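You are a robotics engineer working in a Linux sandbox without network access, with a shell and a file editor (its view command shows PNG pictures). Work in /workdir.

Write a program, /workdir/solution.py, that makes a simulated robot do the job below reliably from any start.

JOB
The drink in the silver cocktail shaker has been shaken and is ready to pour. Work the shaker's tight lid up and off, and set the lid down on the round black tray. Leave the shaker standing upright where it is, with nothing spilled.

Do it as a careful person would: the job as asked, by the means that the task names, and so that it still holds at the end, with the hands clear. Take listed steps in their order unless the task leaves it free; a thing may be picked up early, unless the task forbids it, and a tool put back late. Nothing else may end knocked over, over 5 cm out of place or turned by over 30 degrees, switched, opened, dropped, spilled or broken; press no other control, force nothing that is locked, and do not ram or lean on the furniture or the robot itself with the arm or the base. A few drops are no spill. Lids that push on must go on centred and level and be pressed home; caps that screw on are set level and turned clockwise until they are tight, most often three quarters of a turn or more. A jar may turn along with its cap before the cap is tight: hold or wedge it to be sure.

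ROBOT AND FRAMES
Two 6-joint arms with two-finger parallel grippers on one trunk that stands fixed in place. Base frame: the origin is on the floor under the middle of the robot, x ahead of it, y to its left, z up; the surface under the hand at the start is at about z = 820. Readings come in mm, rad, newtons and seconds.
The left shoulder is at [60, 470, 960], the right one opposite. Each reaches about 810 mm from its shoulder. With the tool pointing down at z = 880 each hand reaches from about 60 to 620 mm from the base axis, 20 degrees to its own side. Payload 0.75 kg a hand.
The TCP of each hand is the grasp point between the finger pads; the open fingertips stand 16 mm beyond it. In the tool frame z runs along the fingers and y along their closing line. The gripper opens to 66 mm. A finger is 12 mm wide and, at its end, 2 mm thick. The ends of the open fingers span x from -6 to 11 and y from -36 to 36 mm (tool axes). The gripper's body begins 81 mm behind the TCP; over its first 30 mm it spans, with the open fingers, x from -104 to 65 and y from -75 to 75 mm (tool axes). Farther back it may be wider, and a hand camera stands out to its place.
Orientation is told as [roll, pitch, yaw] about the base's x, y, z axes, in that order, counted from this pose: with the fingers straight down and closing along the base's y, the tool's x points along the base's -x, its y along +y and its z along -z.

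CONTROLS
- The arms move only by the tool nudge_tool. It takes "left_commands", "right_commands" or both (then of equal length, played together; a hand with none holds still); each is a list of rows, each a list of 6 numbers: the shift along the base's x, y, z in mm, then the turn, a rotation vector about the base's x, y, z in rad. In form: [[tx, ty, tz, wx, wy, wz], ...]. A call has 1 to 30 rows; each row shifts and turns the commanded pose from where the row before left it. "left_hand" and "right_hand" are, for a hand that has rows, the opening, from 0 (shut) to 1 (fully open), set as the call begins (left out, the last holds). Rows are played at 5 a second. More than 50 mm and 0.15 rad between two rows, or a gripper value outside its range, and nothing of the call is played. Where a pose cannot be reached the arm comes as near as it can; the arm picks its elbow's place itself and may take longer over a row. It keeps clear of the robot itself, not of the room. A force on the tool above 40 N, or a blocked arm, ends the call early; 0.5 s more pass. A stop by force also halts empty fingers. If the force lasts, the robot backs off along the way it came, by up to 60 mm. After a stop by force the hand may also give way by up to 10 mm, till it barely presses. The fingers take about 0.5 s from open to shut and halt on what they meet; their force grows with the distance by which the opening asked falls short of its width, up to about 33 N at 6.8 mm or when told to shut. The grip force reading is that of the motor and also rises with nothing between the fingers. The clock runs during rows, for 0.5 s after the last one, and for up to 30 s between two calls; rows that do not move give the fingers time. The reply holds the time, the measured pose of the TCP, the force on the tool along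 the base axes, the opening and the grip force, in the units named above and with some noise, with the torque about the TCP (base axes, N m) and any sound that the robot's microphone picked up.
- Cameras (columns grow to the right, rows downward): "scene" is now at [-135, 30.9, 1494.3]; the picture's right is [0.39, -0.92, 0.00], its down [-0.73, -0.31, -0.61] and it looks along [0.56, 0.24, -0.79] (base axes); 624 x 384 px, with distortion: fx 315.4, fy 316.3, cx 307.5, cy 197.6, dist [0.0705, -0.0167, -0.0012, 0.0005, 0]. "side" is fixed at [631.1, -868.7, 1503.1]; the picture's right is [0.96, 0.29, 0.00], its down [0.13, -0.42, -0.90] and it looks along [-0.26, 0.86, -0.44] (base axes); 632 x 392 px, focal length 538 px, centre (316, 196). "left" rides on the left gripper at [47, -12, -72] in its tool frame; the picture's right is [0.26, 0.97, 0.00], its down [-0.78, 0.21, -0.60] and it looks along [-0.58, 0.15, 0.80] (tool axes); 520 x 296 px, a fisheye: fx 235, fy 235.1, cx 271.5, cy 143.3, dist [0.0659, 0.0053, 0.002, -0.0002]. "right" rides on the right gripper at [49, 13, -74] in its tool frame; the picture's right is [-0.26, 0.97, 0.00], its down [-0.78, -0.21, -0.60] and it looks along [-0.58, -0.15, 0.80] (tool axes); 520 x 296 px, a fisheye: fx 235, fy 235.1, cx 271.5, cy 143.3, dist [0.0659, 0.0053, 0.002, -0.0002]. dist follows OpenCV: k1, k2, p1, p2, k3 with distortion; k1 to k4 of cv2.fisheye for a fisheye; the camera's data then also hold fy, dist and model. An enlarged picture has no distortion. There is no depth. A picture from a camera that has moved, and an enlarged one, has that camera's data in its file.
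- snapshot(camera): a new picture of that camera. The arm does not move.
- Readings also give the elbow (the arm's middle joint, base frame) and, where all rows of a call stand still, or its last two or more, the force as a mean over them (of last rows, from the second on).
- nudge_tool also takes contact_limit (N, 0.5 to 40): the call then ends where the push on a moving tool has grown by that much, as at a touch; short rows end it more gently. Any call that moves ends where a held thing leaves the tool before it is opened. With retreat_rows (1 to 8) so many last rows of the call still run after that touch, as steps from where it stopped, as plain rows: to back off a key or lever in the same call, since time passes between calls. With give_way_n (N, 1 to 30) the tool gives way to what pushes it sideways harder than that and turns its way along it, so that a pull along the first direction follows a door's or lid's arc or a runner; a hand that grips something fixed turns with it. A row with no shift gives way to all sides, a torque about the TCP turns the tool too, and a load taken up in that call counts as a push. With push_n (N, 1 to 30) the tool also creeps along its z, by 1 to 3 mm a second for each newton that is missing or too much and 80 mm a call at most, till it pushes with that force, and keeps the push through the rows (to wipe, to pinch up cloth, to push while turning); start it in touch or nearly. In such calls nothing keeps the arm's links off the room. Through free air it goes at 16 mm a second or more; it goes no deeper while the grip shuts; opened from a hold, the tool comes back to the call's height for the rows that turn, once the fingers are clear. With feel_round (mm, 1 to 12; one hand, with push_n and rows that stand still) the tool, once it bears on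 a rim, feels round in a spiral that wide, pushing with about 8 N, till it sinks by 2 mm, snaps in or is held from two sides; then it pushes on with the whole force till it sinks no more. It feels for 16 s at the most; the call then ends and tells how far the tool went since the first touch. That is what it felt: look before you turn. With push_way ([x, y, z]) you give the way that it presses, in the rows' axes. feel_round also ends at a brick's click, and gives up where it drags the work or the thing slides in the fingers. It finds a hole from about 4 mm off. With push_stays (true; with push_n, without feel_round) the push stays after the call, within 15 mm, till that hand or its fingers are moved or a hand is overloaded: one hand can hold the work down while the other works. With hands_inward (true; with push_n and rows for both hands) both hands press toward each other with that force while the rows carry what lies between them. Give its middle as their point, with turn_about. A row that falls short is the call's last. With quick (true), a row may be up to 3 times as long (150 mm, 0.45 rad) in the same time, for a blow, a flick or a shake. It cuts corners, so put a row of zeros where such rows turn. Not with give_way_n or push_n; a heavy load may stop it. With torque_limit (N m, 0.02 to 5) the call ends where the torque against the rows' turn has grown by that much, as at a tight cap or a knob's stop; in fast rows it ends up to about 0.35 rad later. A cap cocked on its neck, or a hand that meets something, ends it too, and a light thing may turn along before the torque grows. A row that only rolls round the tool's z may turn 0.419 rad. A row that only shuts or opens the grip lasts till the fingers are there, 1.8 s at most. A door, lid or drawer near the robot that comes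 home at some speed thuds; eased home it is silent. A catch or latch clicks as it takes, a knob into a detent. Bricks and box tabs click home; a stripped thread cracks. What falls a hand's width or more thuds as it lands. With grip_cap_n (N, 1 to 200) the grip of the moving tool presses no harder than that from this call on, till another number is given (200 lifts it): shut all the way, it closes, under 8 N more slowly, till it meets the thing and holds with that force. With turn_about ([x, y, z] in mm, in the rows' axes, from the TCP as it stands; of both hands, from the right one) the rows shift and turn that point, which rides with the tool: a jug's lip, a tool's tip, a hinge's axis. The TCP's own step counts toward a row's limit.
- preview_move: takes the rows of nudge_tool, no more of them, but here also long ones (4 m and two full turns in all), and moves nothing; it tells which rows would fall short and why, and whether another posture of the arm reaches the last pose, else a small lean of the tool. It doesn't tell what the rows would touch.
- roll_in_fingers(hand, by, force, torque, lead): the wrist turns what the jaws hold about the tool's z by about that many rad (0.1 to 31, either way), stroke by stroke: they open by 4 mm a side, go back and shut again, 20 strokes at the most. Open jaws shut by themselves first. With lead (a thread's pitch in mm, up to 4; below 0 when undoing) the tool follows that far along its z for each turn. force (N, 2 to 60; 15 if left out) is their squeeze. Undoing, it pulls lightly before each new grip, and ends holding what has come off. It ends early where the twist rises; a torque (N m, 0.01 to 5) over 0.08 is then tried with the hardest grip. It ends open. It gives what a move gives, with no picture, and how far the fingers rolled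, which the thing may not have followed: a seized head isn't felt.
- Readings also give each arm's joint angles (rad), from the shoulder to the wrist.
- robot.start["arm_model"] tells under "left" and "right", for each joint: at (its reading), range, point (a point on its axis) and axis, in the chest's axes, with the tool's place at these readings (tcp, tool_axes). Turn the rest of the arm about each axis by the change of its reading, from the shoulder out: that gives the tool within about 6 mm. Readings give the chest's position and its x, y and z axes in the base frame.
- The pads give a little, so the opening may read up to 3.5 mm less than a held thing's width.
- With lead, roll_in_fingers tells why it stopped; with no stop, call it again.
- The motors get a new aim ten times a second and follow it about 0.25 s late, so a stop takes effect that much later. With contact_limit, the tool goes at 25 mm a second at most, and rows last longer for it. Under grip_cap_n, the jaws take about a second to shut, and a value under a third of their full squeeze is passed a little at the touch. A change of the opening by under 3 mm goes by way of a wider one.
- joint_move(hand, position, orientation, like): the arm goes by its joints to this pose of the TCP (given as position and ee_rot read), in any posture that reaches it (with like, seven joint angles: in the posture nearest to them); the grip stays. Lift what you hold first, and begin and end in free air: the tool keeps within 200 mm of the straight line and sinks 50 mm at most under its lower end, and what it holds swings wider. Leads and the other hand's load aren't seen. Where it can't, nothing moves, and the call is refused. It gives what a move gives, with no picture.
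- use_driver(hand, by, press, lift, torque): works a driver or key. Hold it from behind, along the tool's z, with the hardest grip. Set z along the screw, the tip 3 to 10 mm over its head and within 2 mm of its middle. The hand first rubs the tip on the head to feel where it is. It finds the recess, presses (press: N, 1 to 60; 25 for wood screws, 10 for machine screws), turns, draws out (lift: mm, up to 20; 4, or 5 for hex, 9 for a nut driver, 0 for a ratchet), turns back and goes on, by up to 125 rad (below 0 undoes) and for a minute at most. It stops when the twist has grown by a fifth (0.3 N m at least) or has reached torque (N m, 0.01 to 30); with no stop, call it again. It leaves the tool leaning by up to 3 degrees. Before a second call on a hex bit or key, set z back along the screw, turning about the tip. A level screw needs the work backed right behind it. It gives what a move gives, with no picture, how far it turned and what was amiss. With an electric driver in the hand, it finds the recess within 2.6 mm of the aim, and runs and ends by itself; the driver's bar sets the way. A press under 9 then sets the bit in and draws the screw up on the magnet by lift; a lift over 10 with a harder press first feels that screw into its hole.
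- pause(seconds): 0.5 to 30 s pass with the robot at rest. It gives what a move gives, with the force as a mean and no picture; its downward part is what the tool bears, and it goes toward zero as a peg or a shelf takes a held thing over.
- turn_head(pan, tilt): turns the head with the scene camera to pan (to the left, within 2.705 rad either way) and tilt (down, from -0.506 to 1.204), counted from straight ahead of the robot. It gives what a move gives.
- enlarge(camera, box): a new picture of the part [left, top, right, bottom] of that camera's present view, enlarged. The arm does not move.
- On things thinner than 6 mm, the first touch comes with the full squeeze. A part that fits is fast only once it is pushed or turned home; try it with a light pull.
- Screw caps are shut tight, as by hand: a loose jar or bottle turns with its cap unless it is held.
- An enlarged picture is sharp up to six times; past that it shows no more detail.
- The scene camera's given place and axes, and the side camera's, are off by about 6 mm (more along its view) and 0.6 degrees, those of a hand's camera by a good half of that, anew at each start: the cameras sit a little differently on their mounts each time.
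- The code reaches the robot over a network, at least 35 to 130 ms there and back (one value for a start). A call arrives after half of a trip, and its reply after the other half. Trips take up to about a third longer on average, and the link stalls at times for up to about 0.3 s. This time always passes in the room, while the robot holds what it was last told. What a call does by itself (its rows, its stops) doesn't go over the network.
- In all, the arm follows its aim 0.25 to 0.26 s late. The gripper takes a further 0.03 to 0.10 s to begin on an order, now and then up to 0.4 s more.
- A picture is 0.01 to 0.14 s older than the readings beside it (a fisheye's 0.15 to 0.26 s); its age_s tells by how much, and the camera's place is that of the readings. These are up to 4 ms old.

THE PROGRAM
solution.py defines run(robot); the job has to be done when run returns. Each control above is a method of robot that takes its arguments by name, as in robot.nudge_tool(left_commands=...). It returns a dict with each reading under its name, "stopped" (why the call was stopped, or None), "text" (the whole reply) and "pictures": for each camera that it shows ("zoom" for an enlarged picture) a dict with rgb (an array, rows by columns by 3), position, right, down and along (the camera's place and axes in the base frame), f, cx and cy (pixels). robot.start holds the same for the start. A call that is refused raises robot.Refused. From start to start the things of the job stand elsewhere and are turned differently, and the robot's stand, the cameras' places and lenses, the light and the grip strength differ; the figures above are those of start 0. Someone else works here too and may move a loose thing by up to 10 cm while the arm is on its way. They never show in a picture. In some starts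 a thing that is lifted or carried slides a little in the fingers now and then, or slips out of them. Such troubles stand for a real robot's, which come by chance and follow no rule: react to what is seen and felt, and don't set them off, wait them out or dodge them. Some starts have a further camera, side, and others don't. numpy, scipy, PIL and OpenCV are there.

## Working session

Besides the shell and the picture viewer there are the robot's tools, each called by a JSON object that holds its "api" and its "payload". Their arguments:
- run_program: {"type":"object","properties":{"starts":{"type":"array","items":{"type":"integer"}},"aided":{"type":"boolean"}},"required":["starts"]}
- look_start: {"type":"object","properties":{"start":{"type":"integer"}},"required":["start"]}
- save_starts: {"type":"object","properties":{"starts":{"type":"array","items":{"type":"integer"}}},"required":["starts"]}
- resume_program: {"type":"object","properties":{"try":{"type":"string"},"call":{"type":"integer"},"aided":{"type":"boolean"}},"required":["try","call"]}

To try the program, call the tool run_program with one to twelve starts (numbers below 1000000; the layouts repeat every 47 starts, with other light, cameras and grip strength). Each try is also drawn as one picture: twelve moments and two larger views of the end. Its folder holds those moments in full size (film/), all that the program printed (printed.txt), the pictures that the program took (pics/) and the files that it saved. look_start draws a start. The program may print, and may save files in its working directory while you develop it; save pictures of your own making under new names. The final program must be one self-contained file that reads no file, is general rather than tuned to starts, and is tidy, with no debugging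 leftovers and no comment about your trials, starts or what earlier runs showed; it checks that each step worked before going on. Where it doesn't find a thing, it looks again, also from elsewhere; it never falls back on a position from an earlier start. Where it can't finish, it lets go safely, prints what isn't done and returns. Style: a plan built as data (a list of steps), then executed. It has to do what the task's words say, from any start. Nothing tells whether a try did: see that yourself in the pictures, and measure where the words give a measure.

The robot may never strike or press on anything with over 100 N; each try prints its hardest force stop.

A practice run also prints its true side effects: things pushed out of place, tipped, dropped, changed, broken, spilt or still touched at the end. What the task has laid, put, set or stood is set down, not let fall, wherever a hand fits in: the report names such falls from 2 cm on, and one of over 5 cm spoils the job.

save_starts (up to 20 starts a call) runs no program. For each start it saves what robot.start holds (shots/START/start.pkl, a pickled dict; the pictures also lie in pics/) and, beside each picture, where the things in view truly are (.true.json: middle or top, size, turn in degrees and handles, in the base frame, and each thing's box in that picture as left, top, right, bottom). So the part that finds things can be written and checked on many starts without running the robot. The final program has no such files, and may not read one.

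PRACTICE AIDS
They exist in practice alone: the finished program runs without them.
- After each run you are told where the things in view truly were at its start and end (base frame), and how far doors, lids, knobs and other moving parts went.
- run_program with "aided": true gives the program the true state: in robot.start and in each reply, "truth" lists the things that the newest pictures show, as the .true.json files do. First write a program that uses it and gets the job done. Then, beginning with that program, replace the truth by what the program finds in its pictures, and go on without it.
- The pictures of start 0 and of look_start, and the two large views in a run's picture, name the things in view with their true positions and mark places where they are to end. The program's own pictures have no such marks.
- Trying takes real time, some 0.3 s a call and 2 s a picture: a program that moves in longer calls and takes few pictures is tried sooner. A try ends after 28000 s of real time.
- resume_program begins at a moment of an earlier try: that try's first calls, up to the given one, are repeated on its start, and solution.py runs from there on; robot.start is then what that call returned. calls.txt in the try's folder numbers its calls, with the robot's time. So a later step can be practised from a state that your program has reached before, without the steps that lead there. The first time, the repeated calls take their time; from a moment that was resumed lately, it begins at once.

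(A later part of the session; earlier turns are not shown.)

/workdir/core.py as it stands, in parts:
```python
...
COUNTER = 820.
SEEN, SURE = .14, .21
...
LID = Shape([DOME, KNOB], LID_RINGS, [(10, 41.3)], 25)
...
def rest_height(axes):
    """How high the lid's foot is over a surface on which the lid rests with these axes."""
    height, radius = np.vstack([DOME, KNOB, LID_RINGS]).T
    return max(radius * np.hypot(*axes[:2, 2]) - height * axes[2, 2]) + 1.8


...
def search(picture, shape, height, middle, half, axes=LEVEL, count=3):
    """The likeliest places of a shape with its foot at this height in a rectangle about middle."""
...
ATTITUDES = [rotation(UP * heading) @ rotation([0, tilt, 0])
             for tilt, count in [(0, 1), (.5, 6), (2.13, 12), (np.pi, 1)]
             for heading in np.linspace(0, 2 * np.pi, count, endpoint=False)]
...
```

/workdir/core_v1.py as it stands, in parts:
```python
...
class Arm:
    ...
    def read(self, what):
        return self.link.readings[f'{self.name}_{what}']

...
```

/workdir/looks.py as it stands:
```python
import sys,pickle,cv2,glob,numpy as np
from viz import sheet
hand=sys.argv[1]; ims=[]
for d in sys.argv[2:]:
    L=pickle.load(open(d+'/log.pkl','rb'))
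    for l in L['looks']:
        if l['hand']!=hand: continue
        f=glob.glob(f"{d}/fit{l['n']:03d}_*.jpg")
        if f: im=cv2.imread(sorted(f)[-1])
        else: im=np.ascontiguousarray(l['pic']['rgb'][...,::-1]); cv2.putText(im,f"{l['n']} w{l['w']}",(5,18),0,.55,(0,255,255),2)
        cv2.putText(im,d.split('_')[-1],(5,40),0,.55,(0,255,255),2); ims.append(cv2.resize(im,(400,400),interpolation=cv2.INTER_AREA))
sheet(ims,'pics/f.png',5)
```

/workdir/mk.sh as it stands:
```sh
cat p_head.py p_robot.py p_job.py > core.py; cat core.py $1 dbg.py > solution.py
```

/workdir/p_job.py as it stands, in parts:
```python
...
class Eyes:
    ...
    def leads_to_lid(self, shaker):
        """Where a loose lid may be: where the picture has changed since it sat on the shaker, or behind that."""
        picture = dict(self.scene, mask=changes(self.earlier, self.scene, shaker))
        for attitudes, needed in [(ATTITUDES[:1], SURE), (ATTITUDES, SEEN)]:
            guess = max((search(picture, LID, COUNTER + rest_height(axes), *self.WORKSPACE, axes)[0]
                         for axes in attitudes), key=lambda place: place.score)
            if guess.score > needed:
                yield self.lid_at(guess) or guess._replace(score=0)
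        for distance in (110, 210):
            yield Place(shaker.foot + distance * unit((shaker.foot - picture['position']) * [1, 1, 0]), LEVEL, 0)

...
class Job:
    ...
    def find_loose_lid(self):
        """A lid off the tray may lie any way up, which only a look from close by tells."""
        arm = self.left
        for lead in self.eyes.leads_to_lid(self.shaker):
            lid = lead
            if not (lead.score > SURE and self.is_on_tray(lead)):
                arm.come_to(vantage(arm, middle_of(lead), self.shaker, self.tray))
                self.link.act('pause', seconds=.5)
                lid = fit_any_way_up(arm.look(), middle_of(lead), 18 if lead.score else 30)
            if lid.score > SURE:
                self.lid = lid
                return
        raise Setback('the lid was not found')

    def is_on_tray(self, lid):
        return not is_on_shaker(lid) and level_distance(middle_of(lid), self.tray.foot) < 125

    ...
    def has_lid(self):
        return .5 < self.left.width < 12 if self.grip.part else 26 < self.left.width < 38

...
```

```bash
cd /workdir && cat > lg.sh <<'E'
grep -vE '>> look|snapshot|enlarge' $1/log.txt | cut -c1-150 | paste -sd' ' | sed 's/ \[\([0-9]*\)\] /\n[\1] /g; s/ =====/\n=====/g; s/ >>/\n  >>/g' | sed 's/nudge_tool//; s/  */ /g' | cut -c1-200
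E
sh lg.sh runs/021_start7 | head -24; python looks.py left runs/021_start7
```

```text
===== stand_back
===== take_stock
[1] turn_head t=105.1 T shaker[448.0, -61.0, 903.0] y-101.0 t0
 >> search 20 [ 0. 0. 100.] [([585, 300], 0.46), ([555, 265], 0.13), ([490, -120], 0.1)]
 >> search 80 [ 0. 0. 100.] [([465, -65], 0.2), ([505, 15], 0.11), ([380, 0], 0.11)]
 >> search 80 [ 0. 0. 100.] [([455, -65], 0.32), ([500, 15], 0.14), ([210, 310], 0.12)]
 >> fit 0.348 [453.7 -63.5 898.5] d [-1.3 1.5 -1.5] tilt [-0.1 0.4]
 >> fit 0.151 [467.2 -64.1 997.7] d [13.4 0. -1.8] tilt [-2.7 -3.7]
===== find_loose_lid
 >> search 25 [ 0. 0. 100.] [([515, 25], 0.21), ([485, -55], 0.05), ([550, -5], 0.05)]
 >> fit 0.113 [528.5 17.9 844.4] d [13.5 -7.1 -0.6] tilt [-9.4 4.5]
[7] joint_move t=113.6 l c[ 295.9 239.3 1160. ] p[ 298.1 240.4 1153.5] F[ 1.3 0.3 -1.6] w66.0 g0.1 q[ 0. 57. -0.] T shaker[448.0, -61.0, 903.0] y-101.0 t0 er lid[502.0, 35.0, 849.0] y-38.0 t121
[8] joint_move t=115.5 l c[440.4 98. 966.3] p[437.1 99.7 958.6] F[-14.4 12.8 -4.6] w66.0 g0.0 q[-0. 65. 0.]
[9] pause t=116.6
 >> any 0.254 [503.8 39.1 850.9] tilt 123.0 head 58.0
 >> any 0.253 [505.5 42. 851. ] tilt 103.0 head 78.0
 >> any 0.164 [444.8 16. 853.7] tilt 119.0 head 101.0
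 >> any 0.149 [522.6 32. 827.2] tilt 134.0 head 38.0
===== face_lid
===== SETBACK in face_lid the lid lies where the hand cannot take it PRINT Could not go to the lid: the lid lies where the hand cannot take it
===== stand_back
===== take_stock
[11] joint_move t=138.3 l c[ 295.5 238.9 1160. ] p[ 298.8 237. 1152.6] F[ 8.3 -5.2 8.4] w66.0 g0.0 q[-0. 57. 0.]
[12] joint_move t=139.9 l c[ 390. 470. 1160.] p[ 393.1 468.6 1152.2] F[ 9.4 -1.3 7.7] w66.0 g0.1 q[ 0. 57. -0.] T shaker[448.0, -61.0, 903.0] y-101.0 t0
```

View /workdir/pics/f.png

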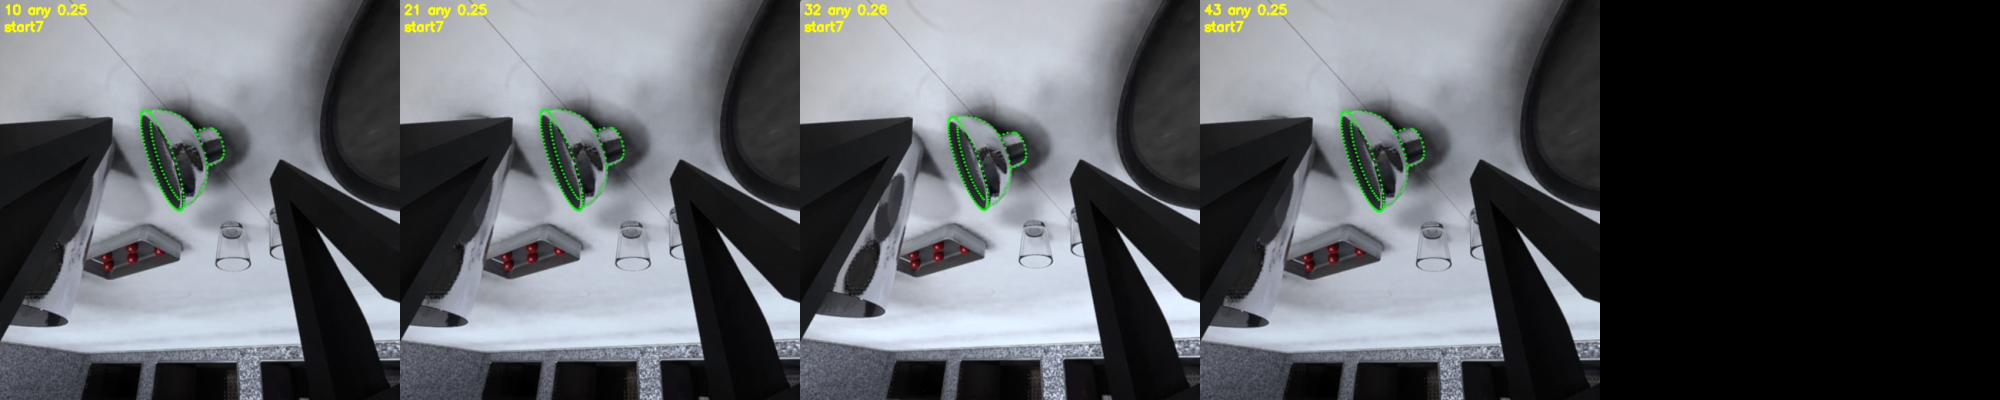

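```bash
cd /workdir && python - <<'E'
s=open('p_job.py').read()
a=s.index("        for attitudes, needed in"); b=s.index("        for distance in (110, 210)")
s=s[:a]+'''        guess = max((search(picture, LID, COUNTER + rest_height(axes), *self.WORKSPACE, axes)[0]
                     for axes in ATTITUDES), key=lambda place: place.score)
        if guess.score > SEEN:
            yield guess
'''+s[b:]
s=s.replace("if not (lead.score > SURE and self.is_on_tray(lead)):","if not (lead.score > SURE and self.is_on_tray(lead)):")
s=s.replace("return .5 < self.left.width < 12","return .3 < self.left.width < 12")
open('p_job.py','w').write(s)
E
sh mk.sh
```

```text
(no output)
```

{"api": "run_program", "payload": {"starts": [11,15,16,17,18,19,21,22,24,25,26,29], "aided": true}}

```text
start 11: the program ran to its end; ended at 132 s after 90 calls; force stops 0; side effects: none; picture: runs/022_start11/film.png
truly, at the start (base frame, mm): cocktail shaker middle [506.0, -62.0, 903.0], turned -68.0 degrees; round tray middle [482.0, 357.0, 832.0], turned -167.0 degrees; shaker lid middle [506.0, -62.0, 1005.0], turned -68.0 degrees; cocktail cherry middle [629.0, -202.0, 833.0], turned 60.0 degrees; cocktail cherry middle [629.0, -134.0, 833.0], turned -40.0 degrees
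truly, at the end (base frame, mm): cocktail shaker middle [513.0, -58.0, 903.0], turned -69.0 degrees; round tray middle [482.0, 357.0, 832.0], turned -167.0 degrees; shaker lid middle [481.0, 373.0, 852.0], turned -31.0 degrees; sugar glass middle [490.0, 650.0, 855.0], turned -90.0 degrees; bar spoon middle [605.0, -490.0, 824.0], turned -88.0 degrees; muddler middle [665.0, -470.0, 834.0], turned -93.0 degrees
truly, parts that move: right glass cupboard door turns from 0 (shut) to 108 (open) degrees: 0 at the start, 0 to 0 on the way, 0 at the end
Done: the lid rests on the tray and the shaker stands open.

start 15: the program ran to its end; ended at 144 s after 101 calls; force stops 0; side effects: none; picture: runs/022_start15/film.png
truly, at the start (base frame, mm): cocktail shaker middle [483.0, -65.0, 903.0], turned -95.0 degrees; round tray middle [531.0, 302.0, 832.0], turned 9.0 degrees; shaker lid middle [483.0, -65.0, 1005.0], turned -95.0 degrees; shot glass middle [649.0, 60.0, 850.0], turned -90.0 degrees; shot glass middle [649.0, -20.0, 850.0], turned -90.0 degrees
truly, at the end (base frame, mm): cocktail shaker middle [489.0, -62.0, 903.0], turned -99.0 degrees; round tray middle [531.0, 302.0, 832.0], turned 9.0 degrees; sugar glass middle [444.0, 600.0, 855.0], turned -90.0 degrees; shaker lid middle [530.0, 305.0, 852.0], turned -66.0 degrees; teaspoon middle [589.0, 600.0, 827.0], turned -10.0 degrees; bar spoon middle [655.0, -540.0, 824.0], turned -88.0 degrees; ice bucket handle middle [596.0, 821.0, 987.0], turned to 93.0 degrees (shut 93.0, open -93.0); cocktail glass middle [734.0, 600.0, 890.0], turned -90.0 degrees
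truly, parts that move: ice bucket handle turns from 93 (shut) to -93 (open) degrees: 93 at the start, 93 to 93 on the way, 93 at the end; right glass cupboard door turns from 0 (shut) to 108 (open) degrees: 0 at the start, 0 to 0 on the way, 0 at the end; left glass cupboard door turns from 0 (shut) to 108 (open) degrees: 0 at the start, 0 to 0 on the way, 0 at the end
Done: the lid rests on the tray and the shaker stands open.

start 16: the program ran to its end; ended at 136 s after 96 calls; force stops 0; side effects: none; picture: runs/022_start16/film.png
truly, at the start (base frame, mm): cocktail shaker middle [505.0, -57.0, 903.0], turned 168.0 degrees; round tray middle [482.0, 363.0, 832.0], turned 93.0 degrees; shaker lid middle [505.0, -57.0, 1005.0], turned 168.0 degrees; shot glass middle [635.0, 75.0, 850.0], turned -90.0 degrees; shot glass middle [635.0, -5.0, 850.0], turned -90.0 degrees
truly, at the end (base frame, mm): cocktail shaker middle [513.0, -55.0, 903.0], turned 165.0 degrees; round tray middle [482.0, 363.0, 832.0], turned 93.0 degrees; shaker lid middle [481.0, 380.0, 852.0], turned -157.0 degrees; sugar glass middle [430.0, 615.0, 855.0], turned -90.0 degrees; bar spoon middle [605.0, -490.0, 824.0], turned -88.0 degrees; teaspoon middle [575.0, 615.0, 827.0], turned -10.0 degrees; muddler middle [665.0, -470.0, 834.0], turned -93.0 degrees; cocktail glass middle [720.0, 615.0, 890.0], turned -90.0 degrees
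truly, parts that move: right glass cupboard door turns from 0 (shut) to 108 (open) degrees: 0 at the start, 0 to 0 on the way, 0 at the end; left glass cupboard door turns from 0 (shut) to 108 (open) degrees: 0 at the start, 0 to 0 on the way, 0 at the end
Done: the lid rests on the tray and the shaker stands open.

start 17: the program ran to its end; ended at 139 s after 98 calls; force stops 0; side effects: none; picture: runs/022_start17/film.png
truly, at the start (base frame, mm): cocktail shaker middle [473.0, 106.0, 903.0], turned -125.0 degrees; round tray middle [469.0, 474.0, 832.0], turned 175.0 degrees; shaker lid middle [473.0, 106.0, 1005.0], turned -125.0 degrees; shot glass middle [635.0, 207.0, 850.0], turned -90.0 degrees; shot glass middle [635.0, 127.0, 850.0], turned -90.0 degrees; cocktail cherry middle [629.0, -84.0, 833.0], turned -40.0 degrees; cocktail cherry middle [629.0, -152.0, 833.0], turned 60.0 degrees
truly, at the end (base frame, mm): cocktail shaker middle [473.0, 114.0, 903.0], turned -124.0 degrees; round tray middle [469.0, 474.0, 832.0], turned 175.0 degrees; shaker lid middle [472.0, 459.0, 852.0], turned -80.0 degrees; bar spoon middle [605.0, -440.0, 824.0], turned -88.0 degrees; sugar glass middle [430.0, 747.0, 855.0], turned -90.0 degrees; muddler middle [665.0, -420.0, 834.0], turned -93.0 degrees; jigger middle [630.0, -685.0, 864.0], turned -90.0 degrees
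truly, parts that move: right glass cupboard door turns from 0 (shut) to 108 (open) degrees: 0 at the start, 0 to 0 on the way, 0 at the end; left glass cupboard door turns from 0 (shut) to 108 (open) degrees: 0 at the start, 0 to 0 on the way, 0 at the end
Could not carry the lid to the tray: the left hand did not get to its 
Done: the lid rests on the tray and the shaker stands open.

start 18: the program ran to its end; ended at 200 s after 130 calls; force stops 5, the hardest at 42 N; side effects: none; picture: runs/022_start18/film.png
truly, at the start (base frame, mm): cocktail shaker middle [331.0, -48.0, 903.0], turned 120.0 degrees; round tray middle [411.0, 359.0, 832.0], turned 180.0 degrees; shaker lid middle [331.0, -48.0, 1005.0], turned 120.0 degrees; cocktail cherry middle [579.0, -252.0, 833.0], turned 60.0 degrees; cocktail cherry middle [579.0, -184.0, 833.0], turned -40.0 degrees; garnish dish middle [595.0, -220.0, 835.0], turned -88.0 degrees; cocktail cherry middle [611.0, -218.0, 833.0], turned 10.0 degrees; cocktail cherry middle [611.0, -286.0, 833.0], turned 110.0 degrees; cocktail cherry middle [611.0, -150.0, 833.0], turned -90.0 degrees; shot glass middle [585.0, 108.0, 850.0], turned -90.0 degrees; shot glass middle [585.0, 28.0, 850.0], turned -90.0 degrees
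truly, at the end (base frame, mm): cocktail shaker middle [330.0, -36.0, 903.0], turned 113.0 degrees; round tray middle [411.0, 359.0, 832.0], turned 180.0 degrees; shaker lid middle [395.0, 376.0, 852.0], turned 153.0 degrees; sugar glass middle [380.0, 648.0, 855.0], turned -90.0 degrees; bar spoon middle [555.0, -540.0, 824.0], turned -88.0 degrees; muddler middle [615.0, -520.0, 834.0], turned -93.0 degrees; ice bucket handle middle [496.0, 821.0, 987.0], turned to 93.0 degrees (shut 93.0, open -93.0); teaspoon middle [525.0, 648.0, 827.0], turned -10.0 degrees; cocktail glass middle [670.0, 648.0, 890.0], turned -90.0 degrees; cocktail cherry middle [611.0, -286.0, 833.0], turned 110.0 degrees; cocktail cherry middle [579.0, -252.0, 833.0], turned 60.0 degrees
truly, parts that move: ice bucket handle turns from 93 (shut) to -93 (open) degrees: 93 at the start, 93 to 93 on the way, 93 at the end; right glass cupboard door turns from 0 (shut) to 108 (open) degrees: 0 at the start, 0 to 0 on the way, 0 at the end; left glass cupboard door turns from 0 (shut) to 108 (open) degrees: 0 at the start, 0 to 0 on the way, 0 at the end
Could not work the lid off: stopped in row 4 (right hand): the force o
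Done: the lid rests on the tray and the shaker stands open.

start 19: the program ran to its end; ended at 139 s after 95 calls; force stops 0; side effects: none; picture: runs/022_start19/film.png
truly, at the start (base frame, mm): cocktail shaker middle [502.0, 73.0, 903.0], turned -180.0 degrees; round tray middle [430.0, 351.0, 832.0], turned -179.0 degrees; shaker lid middle [502.0, 73.0, 1005.0], turned -180.0 degrees; shot glass middle [609.0, 110.0, 850.0], turned -90.0 degrees; cocktail cherry middle [579.0, -134.0, 833.0], turned -40.0 degrees; shot glass middle [609.0, 30.0, 850.0], turned -90.0 degrees; cocktail cherry middle [579.0, -202.0, 833.0], turned 60.0 degrees; cocktail cherry middle [611.0, -100.0, 833.0], turned -90.0 degrees; garnish dish middle [595.0, -170.0, 835.0], turned -88.0 degrees; cocktail cherry middle [611.0, -168.0, 833.0], turned 10.0 degrees
truly, at the end (base frame, mm): cocktail shaker middle [510.0, 78.0, 903.0], turned 176.0 degrees; round tray middle [430.0, 351.0, 832.0], turned -179.0 degrees; shaker lid middle [424.0, 334.0, 852.0], turned -160.0 degrees; sugar glass middle [404.0, 650.0, 855.0], turned -90.0 degrees; bar spoon middle [555.0, -490.0, 824.0], turned -88.0 degrees; muddler middle [615.0, -470.0, 834.0], turned -93.0 degrees; teaspoon middle [549.0, 650.0, 827.0], turned -10.0 degrees; cocktail glass middle [694.0, 650.0, 890.0], turned -90.0 degrees; jigger middle [580.0, -735.0, 864.0], turned -90.0 degrees; ice bucket handle middle [496.0, 871.0, 987.0], turned to 93.0 degrees (shut 93.0, open -93.0)
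truly, parts that move: ice bucket handle turns from 93 (shut) to -93 (open) degrees: 93 at the start, 93 to 93 on the way, 93 at the end; left glass cupboard door turns from 0 (shut) to 108 (open) degrees: 0 at the start, 0 to 0 on the way, 0 at the end
Done: the lid rests on the tray and the shaker stands open.

start 21: the program ran to its end; ended at 137 s after 95 calls; force stops 0; side effects: none; picture: runs/022_start21/film.png
truly, at the start (base frame, mm): cocktail shaker middle [470.0, -4.0, 903.0], turned -120.0 degrees; round tray middle [576.0, 368.0, 832.0], turned 169.0 degrees; shaker lid middle [470.0, -4.0, 1005.0], turned -120.0 degrees
truly, at the end (base frame, mm): cocktail shaker middle [474.0, -4.0, 903.0], turned -124.0 degrees; round tray middle [576.0, 368.0, 832.0], turned 169.0 degrees; shaker lid middle [559.0, 384.0, 852.0], turned -84.0 degrees; sugar glass middle [480.0, 640.0, 855.0], turned -90.0 degrees; bar spoon middle [655.0, -440.0, 824.0], turned -88.0 degrees; teaspoon middle [625.0, 640.0, 827.0], turned -10.0 degrees
truly, parts that move: right glass cupboard door turns from 0 (shut) to 108 (open) degrees: 0 at the start, 0 to 0 on the way, 0 at the end; left glass cupboard door turns from 0 (shut) to 108 (open) degrees: 0 at the start, 0 to 0 on the way, 0 at the end
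Done: the lid rests on the tray and the shaker stands open.

start 22: the program ran to its end; ended at 139 s after 95 calls; force stops 0; side effects: none; picture: runs/022_start22/film.png
truly, at the start (base frame, mm): cocktail shaker middle [477.0, 37.0, 903.0], turned -167.0 degrees; round tray middle [460.0, 430.0, 832.0], turned 86.0 degrees; shaker lid middle [477.0, 37.0, 1005.0], turned -167.0 degrees; shot glass middle [585.0, 142.0, 850.0], turned -90.0 degrees; shot glass middle [585.0, 62.0, 850.0], turned -90.0 degrees; cocktail cherry middle [579.0, -134.0, 833.0], turned -40.0 degrees; cocktail cherry middle [579.0, -202.0, 833.0], turned 60.0 degrees; garnish dish middle [595.0, -170.0, 835.0], turned -88.0 degrees; cocktail cherry middle [611.0, -100.0, 833.0], turned -90.0 degrees; cocktail cherry middle [611.0, -168.0, 833.0], turned 10.0 degrees
truly, at the end (base frame, mm): cocktail shaker middle [478.0, 45.0, 903.0], turned -159.0 degrees; round tray middle [460.0, 430.0, 832.0], turned 86.0 degrees; shaker lid middle [448.0, 442.0, 852.0], turned -112.0 degrees; bar spoon middle [555.0, -490.0, 824.0], turned -88.0 degrees; sugar glass middle [380.0, 682.0, 855.0], turned -90.0 degrees; muddler middle [615.0, -470.0, 834.0], turned -93.0 degrees; teaspoon middle [525.0, 682.0, 827.0], turned -10.0 degrees; cocktail glass middle [670.0, 682.0, 890.0], turned -90.0 degrees; jigger middle [580.0, -735.0, 864.0], turned -90.0 degrees
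truly, parts that move: ice bucket handle turns from 93 (shut) to -93 (open) degrees: 93 at the start, 93 to 93 on the way, 93 at the end; right glass cupboard door turns from 0 (shut) to 108 (open) degrees: 0 at the start, 0 to 0 on the way, 0 at the end
Done: the lid rests on the tray and the shaker stands open.

start 24: the program ran to its end; ended at 149 s after 102 calls; force stops 0; side effects: none; picture: runs/022_start24/film.png
truly, at the start (base frame, mm): cocktail shaker middle [439.0, 26.0, 903.0], turned 161.0 degrees; round tray middle [535.0, 290.0, 832.0], turned 85.0 degrees; shaker lid middle [439.0, 26.0, 1005.0], turned 161.0 degrees
truly, at the end (base frame, mm): cocktail shaker middle [452.0, 34.0, 903.0], turned 153.0 degrees; round tray middle [535.0, 290.0, 832.0], turned 85.0 degrees; sugar glass middle [480.0, 543.0, 855.0], turned -90.0 degrees; shaker lid middle [532.0, 278.0, 852.0], turned 173.0 degrees; teaspoon middle [625.0, 543.0, 827.0], turned -10.0 degrees; bar spoon middle [655.0, -540.0, 824.0], turned -88.0 degrees; tongs middle [460.0, 758.0, 835.0], turned -87.0 degrees; ice bucket handle middle [596.0, 821.0, 987.0], turned to 93.0 degrees (shut 93.0, open -93.0)
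truly, parts that move: ice bucket handle turns from 93 (shut) to -93 (open) degrees: 93 at the start, 93 to 93 on the way, 93 at the end; right glass cupboard door turns from 0 (shut) to 108 (open) degrees: 0 at the start, 0 to 0 on the way, 0 at the end; left glass cupboard door turns from 0 (shut) to 108 (open) degrees: 0 at the start, 0 to 0 on the way, 0 at the end
Could not carry the lid to the tray: the left hand did not get to its 
Done: the lid rests on the tray and the shaker stands open.

start 25: the program ran to its end; ended at 128 s after 90 calls; force stops 0; side effects: none; picture: runs/022_start25/film.png
truly, at the start (base frame, mm): cocktail shaker middle [482.0, 31.0, 903.0], turned -122.0 degrees; round tray middle [547.0, 344.0, 832.0], turned 174.0 degrees; shaker lid middle [482.0, 31.0, 1005.0], turned -122.0 degrees; cocktail cherry middle [629.0, -134.0, 833.0], turned -40.0 degrees; cocktail cherry middle [629.0, -202.0, 833.0], turned 60.0 degrees
truly, at the end (base frame, mm): cocktail shaker middle [485.0, 40.0, 903.0], turned -119.0 degrees; round tray middle [547.0, 344.0, 832.0], turned 174.0 degrees; sugar glass middle [460.0, 650.0, 855.0], turned -90.0 degrees; shaker lid middle [559.0, 350.0, 852.0], turned -89.0 degrees; bar spoon middle [605.0, -490.0, 824.0], turned -88.0 degrees; muddler middle [665.0, -470.0, 834.0], turned -93.0 degrees; teaspoon middle [605.0, 650.0, 827.0], turned -10.0 degrees
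truly, parts that move: right glass cupboard door turns from 0 (shut) to 108 (open) degrees: 0 at the start, 0 to 0 on the way, 0 at the end
Done: the lid rests on the tray and the shaker stands open.

start 26: the program ran to its end; ended at 182 s after 123 calls; force stops 2, the hardest at 46 N; side effects: none; picture: runs/022_start26/film.png
truly, at the start (base frame, mm): cocktail shaker middle [409.0, -111.0, 903.0], turned -39.0 degrees; round tray middle [552.0, 302.0, 832.0], turned -176.0 degrees; shaker lid middle [409.0, -111.0, 1005.0], turned -39.0 degrees; shot glass middle [635.0, 73.0, 850.0], turned -90.0 degrees
truly, at the end (base frame, mm): cocktail shaker middle [412.0, -109.0, 903.0], turned -39.0 degrees; round tray middle [552.0, 302.0, 832.0], turned -176.0 degrees; sugar glass middle [430.0, 613.0, 855.0], turned -90.0 degrees; shaker lid middle [546.0, 294.0, 852.0], turned -5.0 degrees; bar spoon middle [605.0, -490.0, 824.0], turned -88.0 degrees; teaspoon middle [575.0, 613.0, 827.0], turned -10.0 degrees; muddler middle [665.0, -470.0, 834.0], turned -93.0 degrees; cocktail glass middle [720.0, 613.0, 890.0], turned -90.0 degrees
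truly, parts that move: right glass cupboard door turns from 0 (shut) to 108 (open) degrees: 0 at the start, 0 to 0 on the way, 0 at the end
Could not work the lid off: stopped in row 4 (right hand): the force o
Done: the lid rests on the tray and the shaker stands open.

start 29: the program ran to its end; ended at 143 s after 100 calls; force stops 0; side effects: none; picture: runs/022_start29/film.png
truly, at the start (base frame, mm): cocktail shaker middle [426.0, -34.0, 903.0], turned -28.0 degrees; round tray middle [630.0, 426.0, 832.0], turned 178.0 degrees; shaker lid middle [426.0, -34.0, 1005.0], turned -28.0 degrees; cocktail cherry middle [629.0, -202.0, 833.0], turned 60.0 degrees; cocktail cherry middle [629.0, -134.0, 833.0], turned -40.0 degrees; garnish dish middle [645.0, -170.0, 835.0], turned -88.0 degrees; cocktail cherry middle [661.0, -168.0, 833.0], turned 10.0 degrees; cocktail cherry middle [661.0, -236.0, 833.0], turned 110.0 degrees; shot glass middle [635.0, 63.0, 850.0], turned -90.0 degrees; shot glass middle [635.0, 143.0, 850.0], turned -90.0 degrees; cocktail cherry middle [661.0, -100.0, 833.0], turned -90.0 degrees
truly, at the end (base frame, mm): cocktail shaker middle [429.0, -28.0, 903.0], turned -28.0 degrees; round tray middle [630.0, 426.0, 832.0], turned 178.0 degrees; sugar glass middle [430.0, 683.0, 855.0], turned -90.0 degrees; shaker lid middle [630.0, 445.0, 852.0], turned 17.0 degrees; bar spoon middle [605.0, -490.0, 824.0], turned -88.0 degrees; muddler middle [665.0, -470.0, 834.0], turned -93.0 degrees; teaspoon middle [575.0, 683.0, 827.0], turned -10.0 degrees
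truly, parts that move: right glass cupboard door turns from 0 (shut) to 108 (open) degrees: 0 at the start, 0 to 0 on the way, 0 at the end; ice bucket handle turns from 93 (shut) to -93 (open) degrees: 93 at the start, 93 to 93 on the way, 93 at the end
Done: the lid rests on the tray and the shaker stands open.
```

```bash
cd /workdir; python summ.py 'runs/022_*' | cut -c1-260; for s in 18 26; do sh lg.sh runs/022_start$s | awk '/===== work_lid_off/{f=1} f{print} /SETBACK/{exit}' | cut -c1-330; done
```

```text
022_start11 S[506 -62] [ 1.5 -1.3]t0 [ 3.6 -2. ]t0 [ 7.9 -1.8]t0 dyaw-1 lid-tray[-1. 16. 20.]t0 pop[6] heard[]
    fits 25 29 24 19 18 22 19 29 25 21 24 23 24 22 32 21
022_start15 S[483 -65] [ 2.9 -2.8]t0 [ 3.6 -3.5]t0 [ 6.4 -2. ]t0 dyaw-4 lid-tray[-1.  3. 20.]t0 pop[4] heard[]
    fits 20 16 11 10 6 4 31 24 22 23 22 22 31 25 26 22 24 21 18 30 13
022_start16 S[505 -57] [ 2.3 -3.5]t0 [ 3.7 -3.4]t0 [ 7.2 -4. ]t0 dyaw-3 lid-tray[-1. 17. 20.]t0 pop[5] heard[]
    fits 23 27 24 22 19 20 20 29 25 24 23 25 20 23 36 13
022_start17 S[473 106] [1.9 2.6]t0 [3.3 2.3]t0 [6.5 4.7]t0 dyaw1 lid-tray[  3. -15.  20.]t0 pop[8] heard[]
    fits 25 33 26 23 21 22 22 27 29 25 22 23 17 21 31 13
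    ===== SETBACK in carry_lid the left hand did not get to its place
022_start18 S[331 -48] [ 4.1 -4.5]t0 [ 5.5 -4.8]t0 [9.6 7.3]t0 dyaw-7 lid-tray[-16.  17.  20.]t0 pop[38] heard[]
    fits 23 29 21 20 19 19 22 27 28 24 24 20 21 27 29 29 25 25 24 27 26 33 13
        # stops so far: 1, the hardest at 40 N
        # stopped in row 3 (right hand): the force on the tool passed its limit at 40 N (the readings are from after the stop); the commanded pose is now 
        # stops so far: 2, the hardest at 42 N
        # stopped in row 4 (right hand): the force on the tool passed its limit at 42 N (the readings are from after the stop); the commanded pose is now 
    ===== SETBACK in work_lid_off stopped in row 4 (right hand): the force on the tool passed its limit at 42 N (the readings are from after the stop); th
        # stops so far: 2, the hardest at 42 N
        # stops so far: 2, the hardest at 42 N
        # stops so far: 2, the hardest at 42 N
        # stops so far: 2, the hardest at 42 N
        # stops so far: 2, the hardest at 42 N
        # stops so far: 2, the hardest at 42 N
        # stops so far: 2, the hardest at 42 N
        # stops so far: 2, the hardest at 42 N
        # stops so far: 2, the hardest at 42 N
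        # stops so far: 2, the hardest at 42 N
        # stops so far: 2, the hardest at 42 N
        # stops so far: 2, the hardest at 42 N
        # stops so far: 2, the hardest at 42 N
        # stops so far: 2, the hardest at 42 N
        # stops so far: 2, the hardest at 42 N
        # stops so far: 2, the hardest at 42 N
        # stops so far: 2, the hardest at 42 N
        # stops so far: 2, the hardest at 42 N
        # stops so far: 2, the hardest at 42 N
        # stops so far: 2, the hardest at 42 N
        # stops so far: 2, the hardest at 42 N
        # stops so far: 2, the hardest at 42 N
        # stops so far: 3, the hardest at 42 N
        # stopped in row 3 (right hand): the force on the tool passed its limit at 40 N (the readings are from after the stop); the commanded pose is now 
        # stops so far: 3, the hardest at 42 N
        # stops so far: 3, the hardest at 42 N
        # stops so far: 4, the hardest at 42 N
        # stopped in row 2 (right hand): the force on the tool passed its limit at 40 N (the readings are from after the stop); the commanded pose is now 
        # stops so far: 4, the hardest at 42 N
        # stops so far: 4, the hardest at 42 N
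        # stops so far: 4, the hardest at 42 N
        # stops so far: 5, the hardest at 42 N
        # stopped in row 3 (right hand): the force on the tool passed its limit at 40 N (the readings are from after the stop); the commanded pose is now 
        # stops so far: 5, the hardest at 42 N
        # stops so far: 5, the hardest at 42 N
        # stops so far: 5, the hardest at 42 N
        # stops so far: 5, the hardest at 42 N
        # stops so far: 5, the hardest at 42 N
        # stops so far: 5, the hardest at 42 N
        # stops so far: 5, the hardest at 42 N
        # stops so far: 5, the hardest at 42 N
        # stops so far: 5, the hardest at 42 N
        # stops so far: 5, the hardest at 42 N
        # stops so far: 5, the hardest at 42 N
        # stops so far: 5, the hardest at 42 N
        # stops so far: 5, the hardest at 42 N
        # stops so far: 5, the hardest at 42 N
        # stops so far: 5, the hardest at 42 N
        # stops so far: 5, the hardest at 42 N
        # stops so far: 5, the hardest at 42 N
        # stops so far: 5, the hardest at 42 N
        # stops so far: 5, the hardest at 42 N
        # stops so far: 5, the hardest at 42 N
        # stops so far: 5, the hardest at 42 N
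        # stops so far: 5, the hardest at 42 N
        # stops so far: 5, the hardest at 42 N
        # stops so far: 5, the hardest at 42 N
        # stops so far: 5, the hardest at 42 N
        # stops so far: 5, the hardest at 42 N
        # stops so far: 5, the hardest at 42 N
        # stops so far: 5, the hardest at 42 N
        # stops so far: 5, the hardest at 42 N
        # stops so far: 5, the hardest at 42 N
        # stops so far: 5, the hardest at 42 N
        # stops so far: 5, the hardest at 42 N
        # stops so far: 5, the hardest at 42 N
        # stops so far: 5, the hardest at 42 N
022_start19 S[502  73] [ 3.9 -3.2]t0 [ 4.6 -4. ]t0 [ 8.9 -3. ]t0 dyaw-4 lid-tray[ -6. -17.  20.]t0 pop[7] heard[]
    fits 24 27 24 21 20 21 20 28 27 23 22 20 20 26 32 13
022_start21 S[470  -4] [ 1.2 -2.9]t0 [ 2.6 -3. ]t0 [ 2.6 -3. ]t0 dyaw-4 lid-tray[-17.  16.  20.]t0 pop[5] heard[]
    fits 21 29 22 25 21 18 21 31 27 26 26 23 19 17 30 12
022_start22 S[477  37] [3.2 3.9]t0 [4.6 3.8]t0 [6.8 4.3]t0 dyaw8 lid-tray[-12.  12.  20.]t0 pop[6] heard[]
    fits 26 29 27 19 21 25 24 29 27 25 22 24 19 19 38 16
022_start24 S[439  26] [ 8.3 -7.5]t0 [ 9.1 -6.9]t0 [14.2 -5.5]t0 dyaw-8 lid-tray[ -3. -12.  20.]t0 pop[6] heard[]
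    fits 25 29 25 22 20 19 25 27 24 19 18 22 24 27 33 12
    ===== SETBACK in carry_lid the left hand did not get to its place
022_start25 S[482  31] [1.5 1.3]t0 [2.9 1.2]t0 [8.8 3.5]t0 dyaw3 lid-tray[12.  6. 20.]t0 pop[6] heard[]
    fits 25 30 26 19 22 23 22 28 25 21 21 25 22 20 30 13
022_start26 S[ 409 -111] [0. 0.]t0 [ 2.1 -0.7]t0 [ 3.5 -0.8]t0 dyaw0 lid-tray[-6. -8. 20.]t0 pop[41] heard[]
    fits 20 27 19 21 23 21 18 29 30 26 23 18 18 7 11 7 4 3 25 30 29 26 21 24 24 29 35 12
        # stops so far: 1, the hardest at 40 N
        # stopped in row 3 (right hand): the force on the tool passed its limit at 40 N (the readings are from after the stop); the commanded pose is now 
        # stops so far: 2, the hardest at 46 N
        # stopped in row 4 (right hand): the force on the tool passed its limit at 46 N (the readings are from after the stop); the commanded pose is now 
    ===== SETBACK in work_lid_off stopped in row 4 (right hand): the force on the tool passed its limit at 46 N (the readings are from after the stop); th
        # stops so far: 2, the hardest at 46 N
        # stops so far: 2, the hardest at 46 N
        # stops so far: 2, the hardest at 46 N
        # stops so far: 2, the hardest at 46 N
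        # stops so far: 2, the hardest at 46 N
        # stops so far: 2, the hardest at 46 N
        # stops so far: 2, the hardest at 46 N
        # stops so far: 2, the hardest at 46 N
        # stops so far: 2, the hardest at 46 N
        # stops so far: 2, the hardest at 46 N
        # stops so far: 2, the hardest at 46 N
        # stops so far: 2, the hardest at 46 N
        # stops so far: 2, the hardest at 46 N
        # stops so far: 2, the hardest at 46 N
        # stops so far: 2, the hardest at 46 N
        # stops so far: 2, the hardest at 46 N
        # stops so far: 2, the hardest at 46 N
        # stops so far: 2, the hardest at 46 N
        # stops so far: 2, the hardest at 46 N
        # stops so far: 2, the hardest at 46 N
        # stops so far: 2, the hardest at 46 N
        # stops so far: 2, the hardest at 46 N
        # stops so far: 2, the hardest at 46 N
        # stops so far: 2, the hardest at 46 N
        # stops so far: 2, the hardest at 46 N
        # stops so far: 2, the hardest at 46 N
        # stops so far: 2, the hardest at 46 N
        # stops so far: 2, the hardest at 46 N
        # stops so far: 2, the hardest at 46 N
        # stops so far: 2, the hardest at 46 N
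        # stops so far: 2, the hardest at 46 N
        # stops so far: 2, the hardest at 46 N
        # stops so far: 2, the hardest at 46 N
        # stops so far: 2, the hardest at 46 N
        # stops so far: 2, the hardest at 46 N
        # stops so far: 2, the hardest at 46 N
        # stops so far: 2, the hardest at 46 N
        # stops so far: 2, the hardest at 46 N
        # stops so far: 2, the hardest at 46 N
        # stops so far: 2, the hardest at 46 N
        # stops so far: 2, the hardest at 46 N
        # stops so far: 2, the hardest at 46 N
        # stops so far: 2, the hardest at 46 N
        # stops so far: 2, the hardest at 46 N
        # stops so far: 2, the hardest at 46 N
        # stops so far: 2, the hardest at 46 N
        # stops so far: 2, the hardest at 46 N
        # stops so far: 2, the hardest at 46 N
        # stops so far: 2, the hardest at 46 N
        # stops so far: 2, the hardest at 46 N
        # stops so far: 2, the hardest at 46 N
        # stops so far: 2, the hardest at 46 N
        # stops so far: 2, the hardest at 46 N
        # stops so far: 2, the hardest at 46 N
        # stops so far: 2, the hardest at 46 N
        # stops so far: 2, the hardest at 46 N
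        # stops so far: 2, the hardest at 46 N
        # stops so far: 2, the hardest at 46 N
        # stops so far: 2, the hardest at 46 N
        # stops so far: 2, the hardest at 46 N
        # stops so far: 2, the hardest at 46 N
022_start29 S[426 -34] [0.8 0.6]t0 [ 1.4 -0.1]t0 [6.5 1.6]t0 dyaw0 lid-tray[ 0. 19. 20.]t0 pop[4] heard[]
    fits 22 29 21 23 23 20 19 29 26 26 25 29 32 29 31 14
===== work_lid_off
[44] t=69.5 r c[ 0. 0. -14.] p[353.2 -60.7 839.6] F[-10.3 -14.5 17.3] w62.8 g27.6 q[ 0. -42. -1.] T shaker[339.0, -45.0, 903.0] y112.0 t0 er lid[339.0, -46.0, 1005.0] y112.0 t0
[45] t=70.7 l c[-0.6 1.1 6. ] p[ 333. -49.8 1030.3] F[-1.9 5.5 -0.3] w32.5 g28.4 q[ 0. 23. -3.] r c[ 0. 0. -1.5] p[353.2 -60.5 839.5] F[ -7.1 -13.1 22.1] w63.1 g27.3 q[ 0. -42. -1.] T shaker[339.0, -4
[46] t=72.0 l c[-0.6 1.1 6. ] p[ 333. -49.4 1030.3] F[-3. 6. -6.7] w32.5 g28.0 q[ 0. 23. -3.] r c[ 0. 0. -1.5] p[353.2 -60.3 839.5] F[ -7.5 -14.2 26.3] w63.1 g27.0 q[ 0. -42. -1.] T shaker[338.0, -45.
[47] t=73.2 l c[-0.6 1.1 6. ] p[ 332.5 -48.7 1030.5] F[-2.6 6.5 -8. ] w32.5 g28.1 q[ 0. 25. -3.] r c[ 0. 0. -1.5] p[352.9 -59.9 839.9] F[ -9.8 -16.5 28.8] w63.1 g26.8 q[ 0. -42. -1.] T shaker[338.0, -
[48] t=74.5 l c[-0.6 1.1 6. ] p[ 332.2 -47.8 1031. ] F[ -3.4 6.1 -11.6] w32.5 g28.4 q[ 0. 26. -3.] r c[ 0. 0. -1.5] p[352.6 -59.1 840.2] F[-14.2 -19.1 31. ] w63.1 g26.8 q[ -0. -43. -1.] T shaker[338.0
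[49] t=75.8 STOP=stopped in row 3 (right hand): the force on the tool passed its limit at 40 N (the readings are from after the stop); the l c[-0.6 1.1 6. ] p[ 332.1 -47. 1031.5] F[-1.5 2.6 0.1] w32.5
[50] t=77.6 STOP=stopped in row 4 (right hand): the force on the tool passed its limit at 42 N (the readings are from after the stop); the r c[ 0. 0. -14.] p[352.6 -57. 842.4] F[-2.2 -2.9 4.3] w63.1 g
===== SETBACK in work_lid_off stopped in row 4 (right hand): the force on the tool passed its limit at 42 N (the readings are from after the stop); th PRINT Could not work the lid off: stopped in row 
===== work_lid_off
[37] t=57.5 r c[ 0. 0. -14.] p[ 406.7 -106. 843.9] F[ -9.8 -11.2 17.4] w63.6 g31.0 q[ -0. -42. -0.] T shaker[412.0, -109.0, 903.0] y-39.0 t0 er lid[412.0, -109.0, 1005.0] y-39.0 t0
[38] t=58.7 l c[-0.6 1. 6. ] p[ 415.1 -106.4 1025.3] F[-13.7 21.8 -5.5] w31.6 g32.7 q[ 0. 38. -1.] r c[ 0. 0. -1.5] p[ 406.7 -105.6 843.7] F[-12. -11.9 23.6] w63.3 g31.5 q[ -0. -42. -0.] T shaker[412.
[39] t=59.8 l c[-0.6 1. 6. ] p[ 414.7 -105.5 1025.2] F[-11.6 19.3 -7.8] w31.6 g33.0 q[ 0. 39. -1.] r c[ 0. 0. -1.5] p[ 406.3 -105. 843.6] F[-15.2 -14.3 29.4] w63.3 g31.7 q[ -0. -42. -1.] T shaker[411.
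[40] t=61.0 STOP=stopped in row 3 (right hand): the force on the tool passed its limit at 40 N (the readings are from after the stop); the l c[-0.6 1. 6. ] p[ 414.5 -105.1 1025.4] F[ 6.1 -10.4 3.7] w3
[41] t=62.4 STOP=stopped in row 4 (right hand): the force on the tool passed its limit at 46 N (the readings are from after the stop); the r c[ 0. 0. -14.] p[ 406.6 -104.5 844.6] F[-3.8 -4.2 4. ] w63.
===== SETBACK in work_lid_off stopped in row 4 (right hand): the force on the tool passed its limit at 46 N (the readings are from after the stop); th PRINT Could not work the lid off: stopped in row 
```

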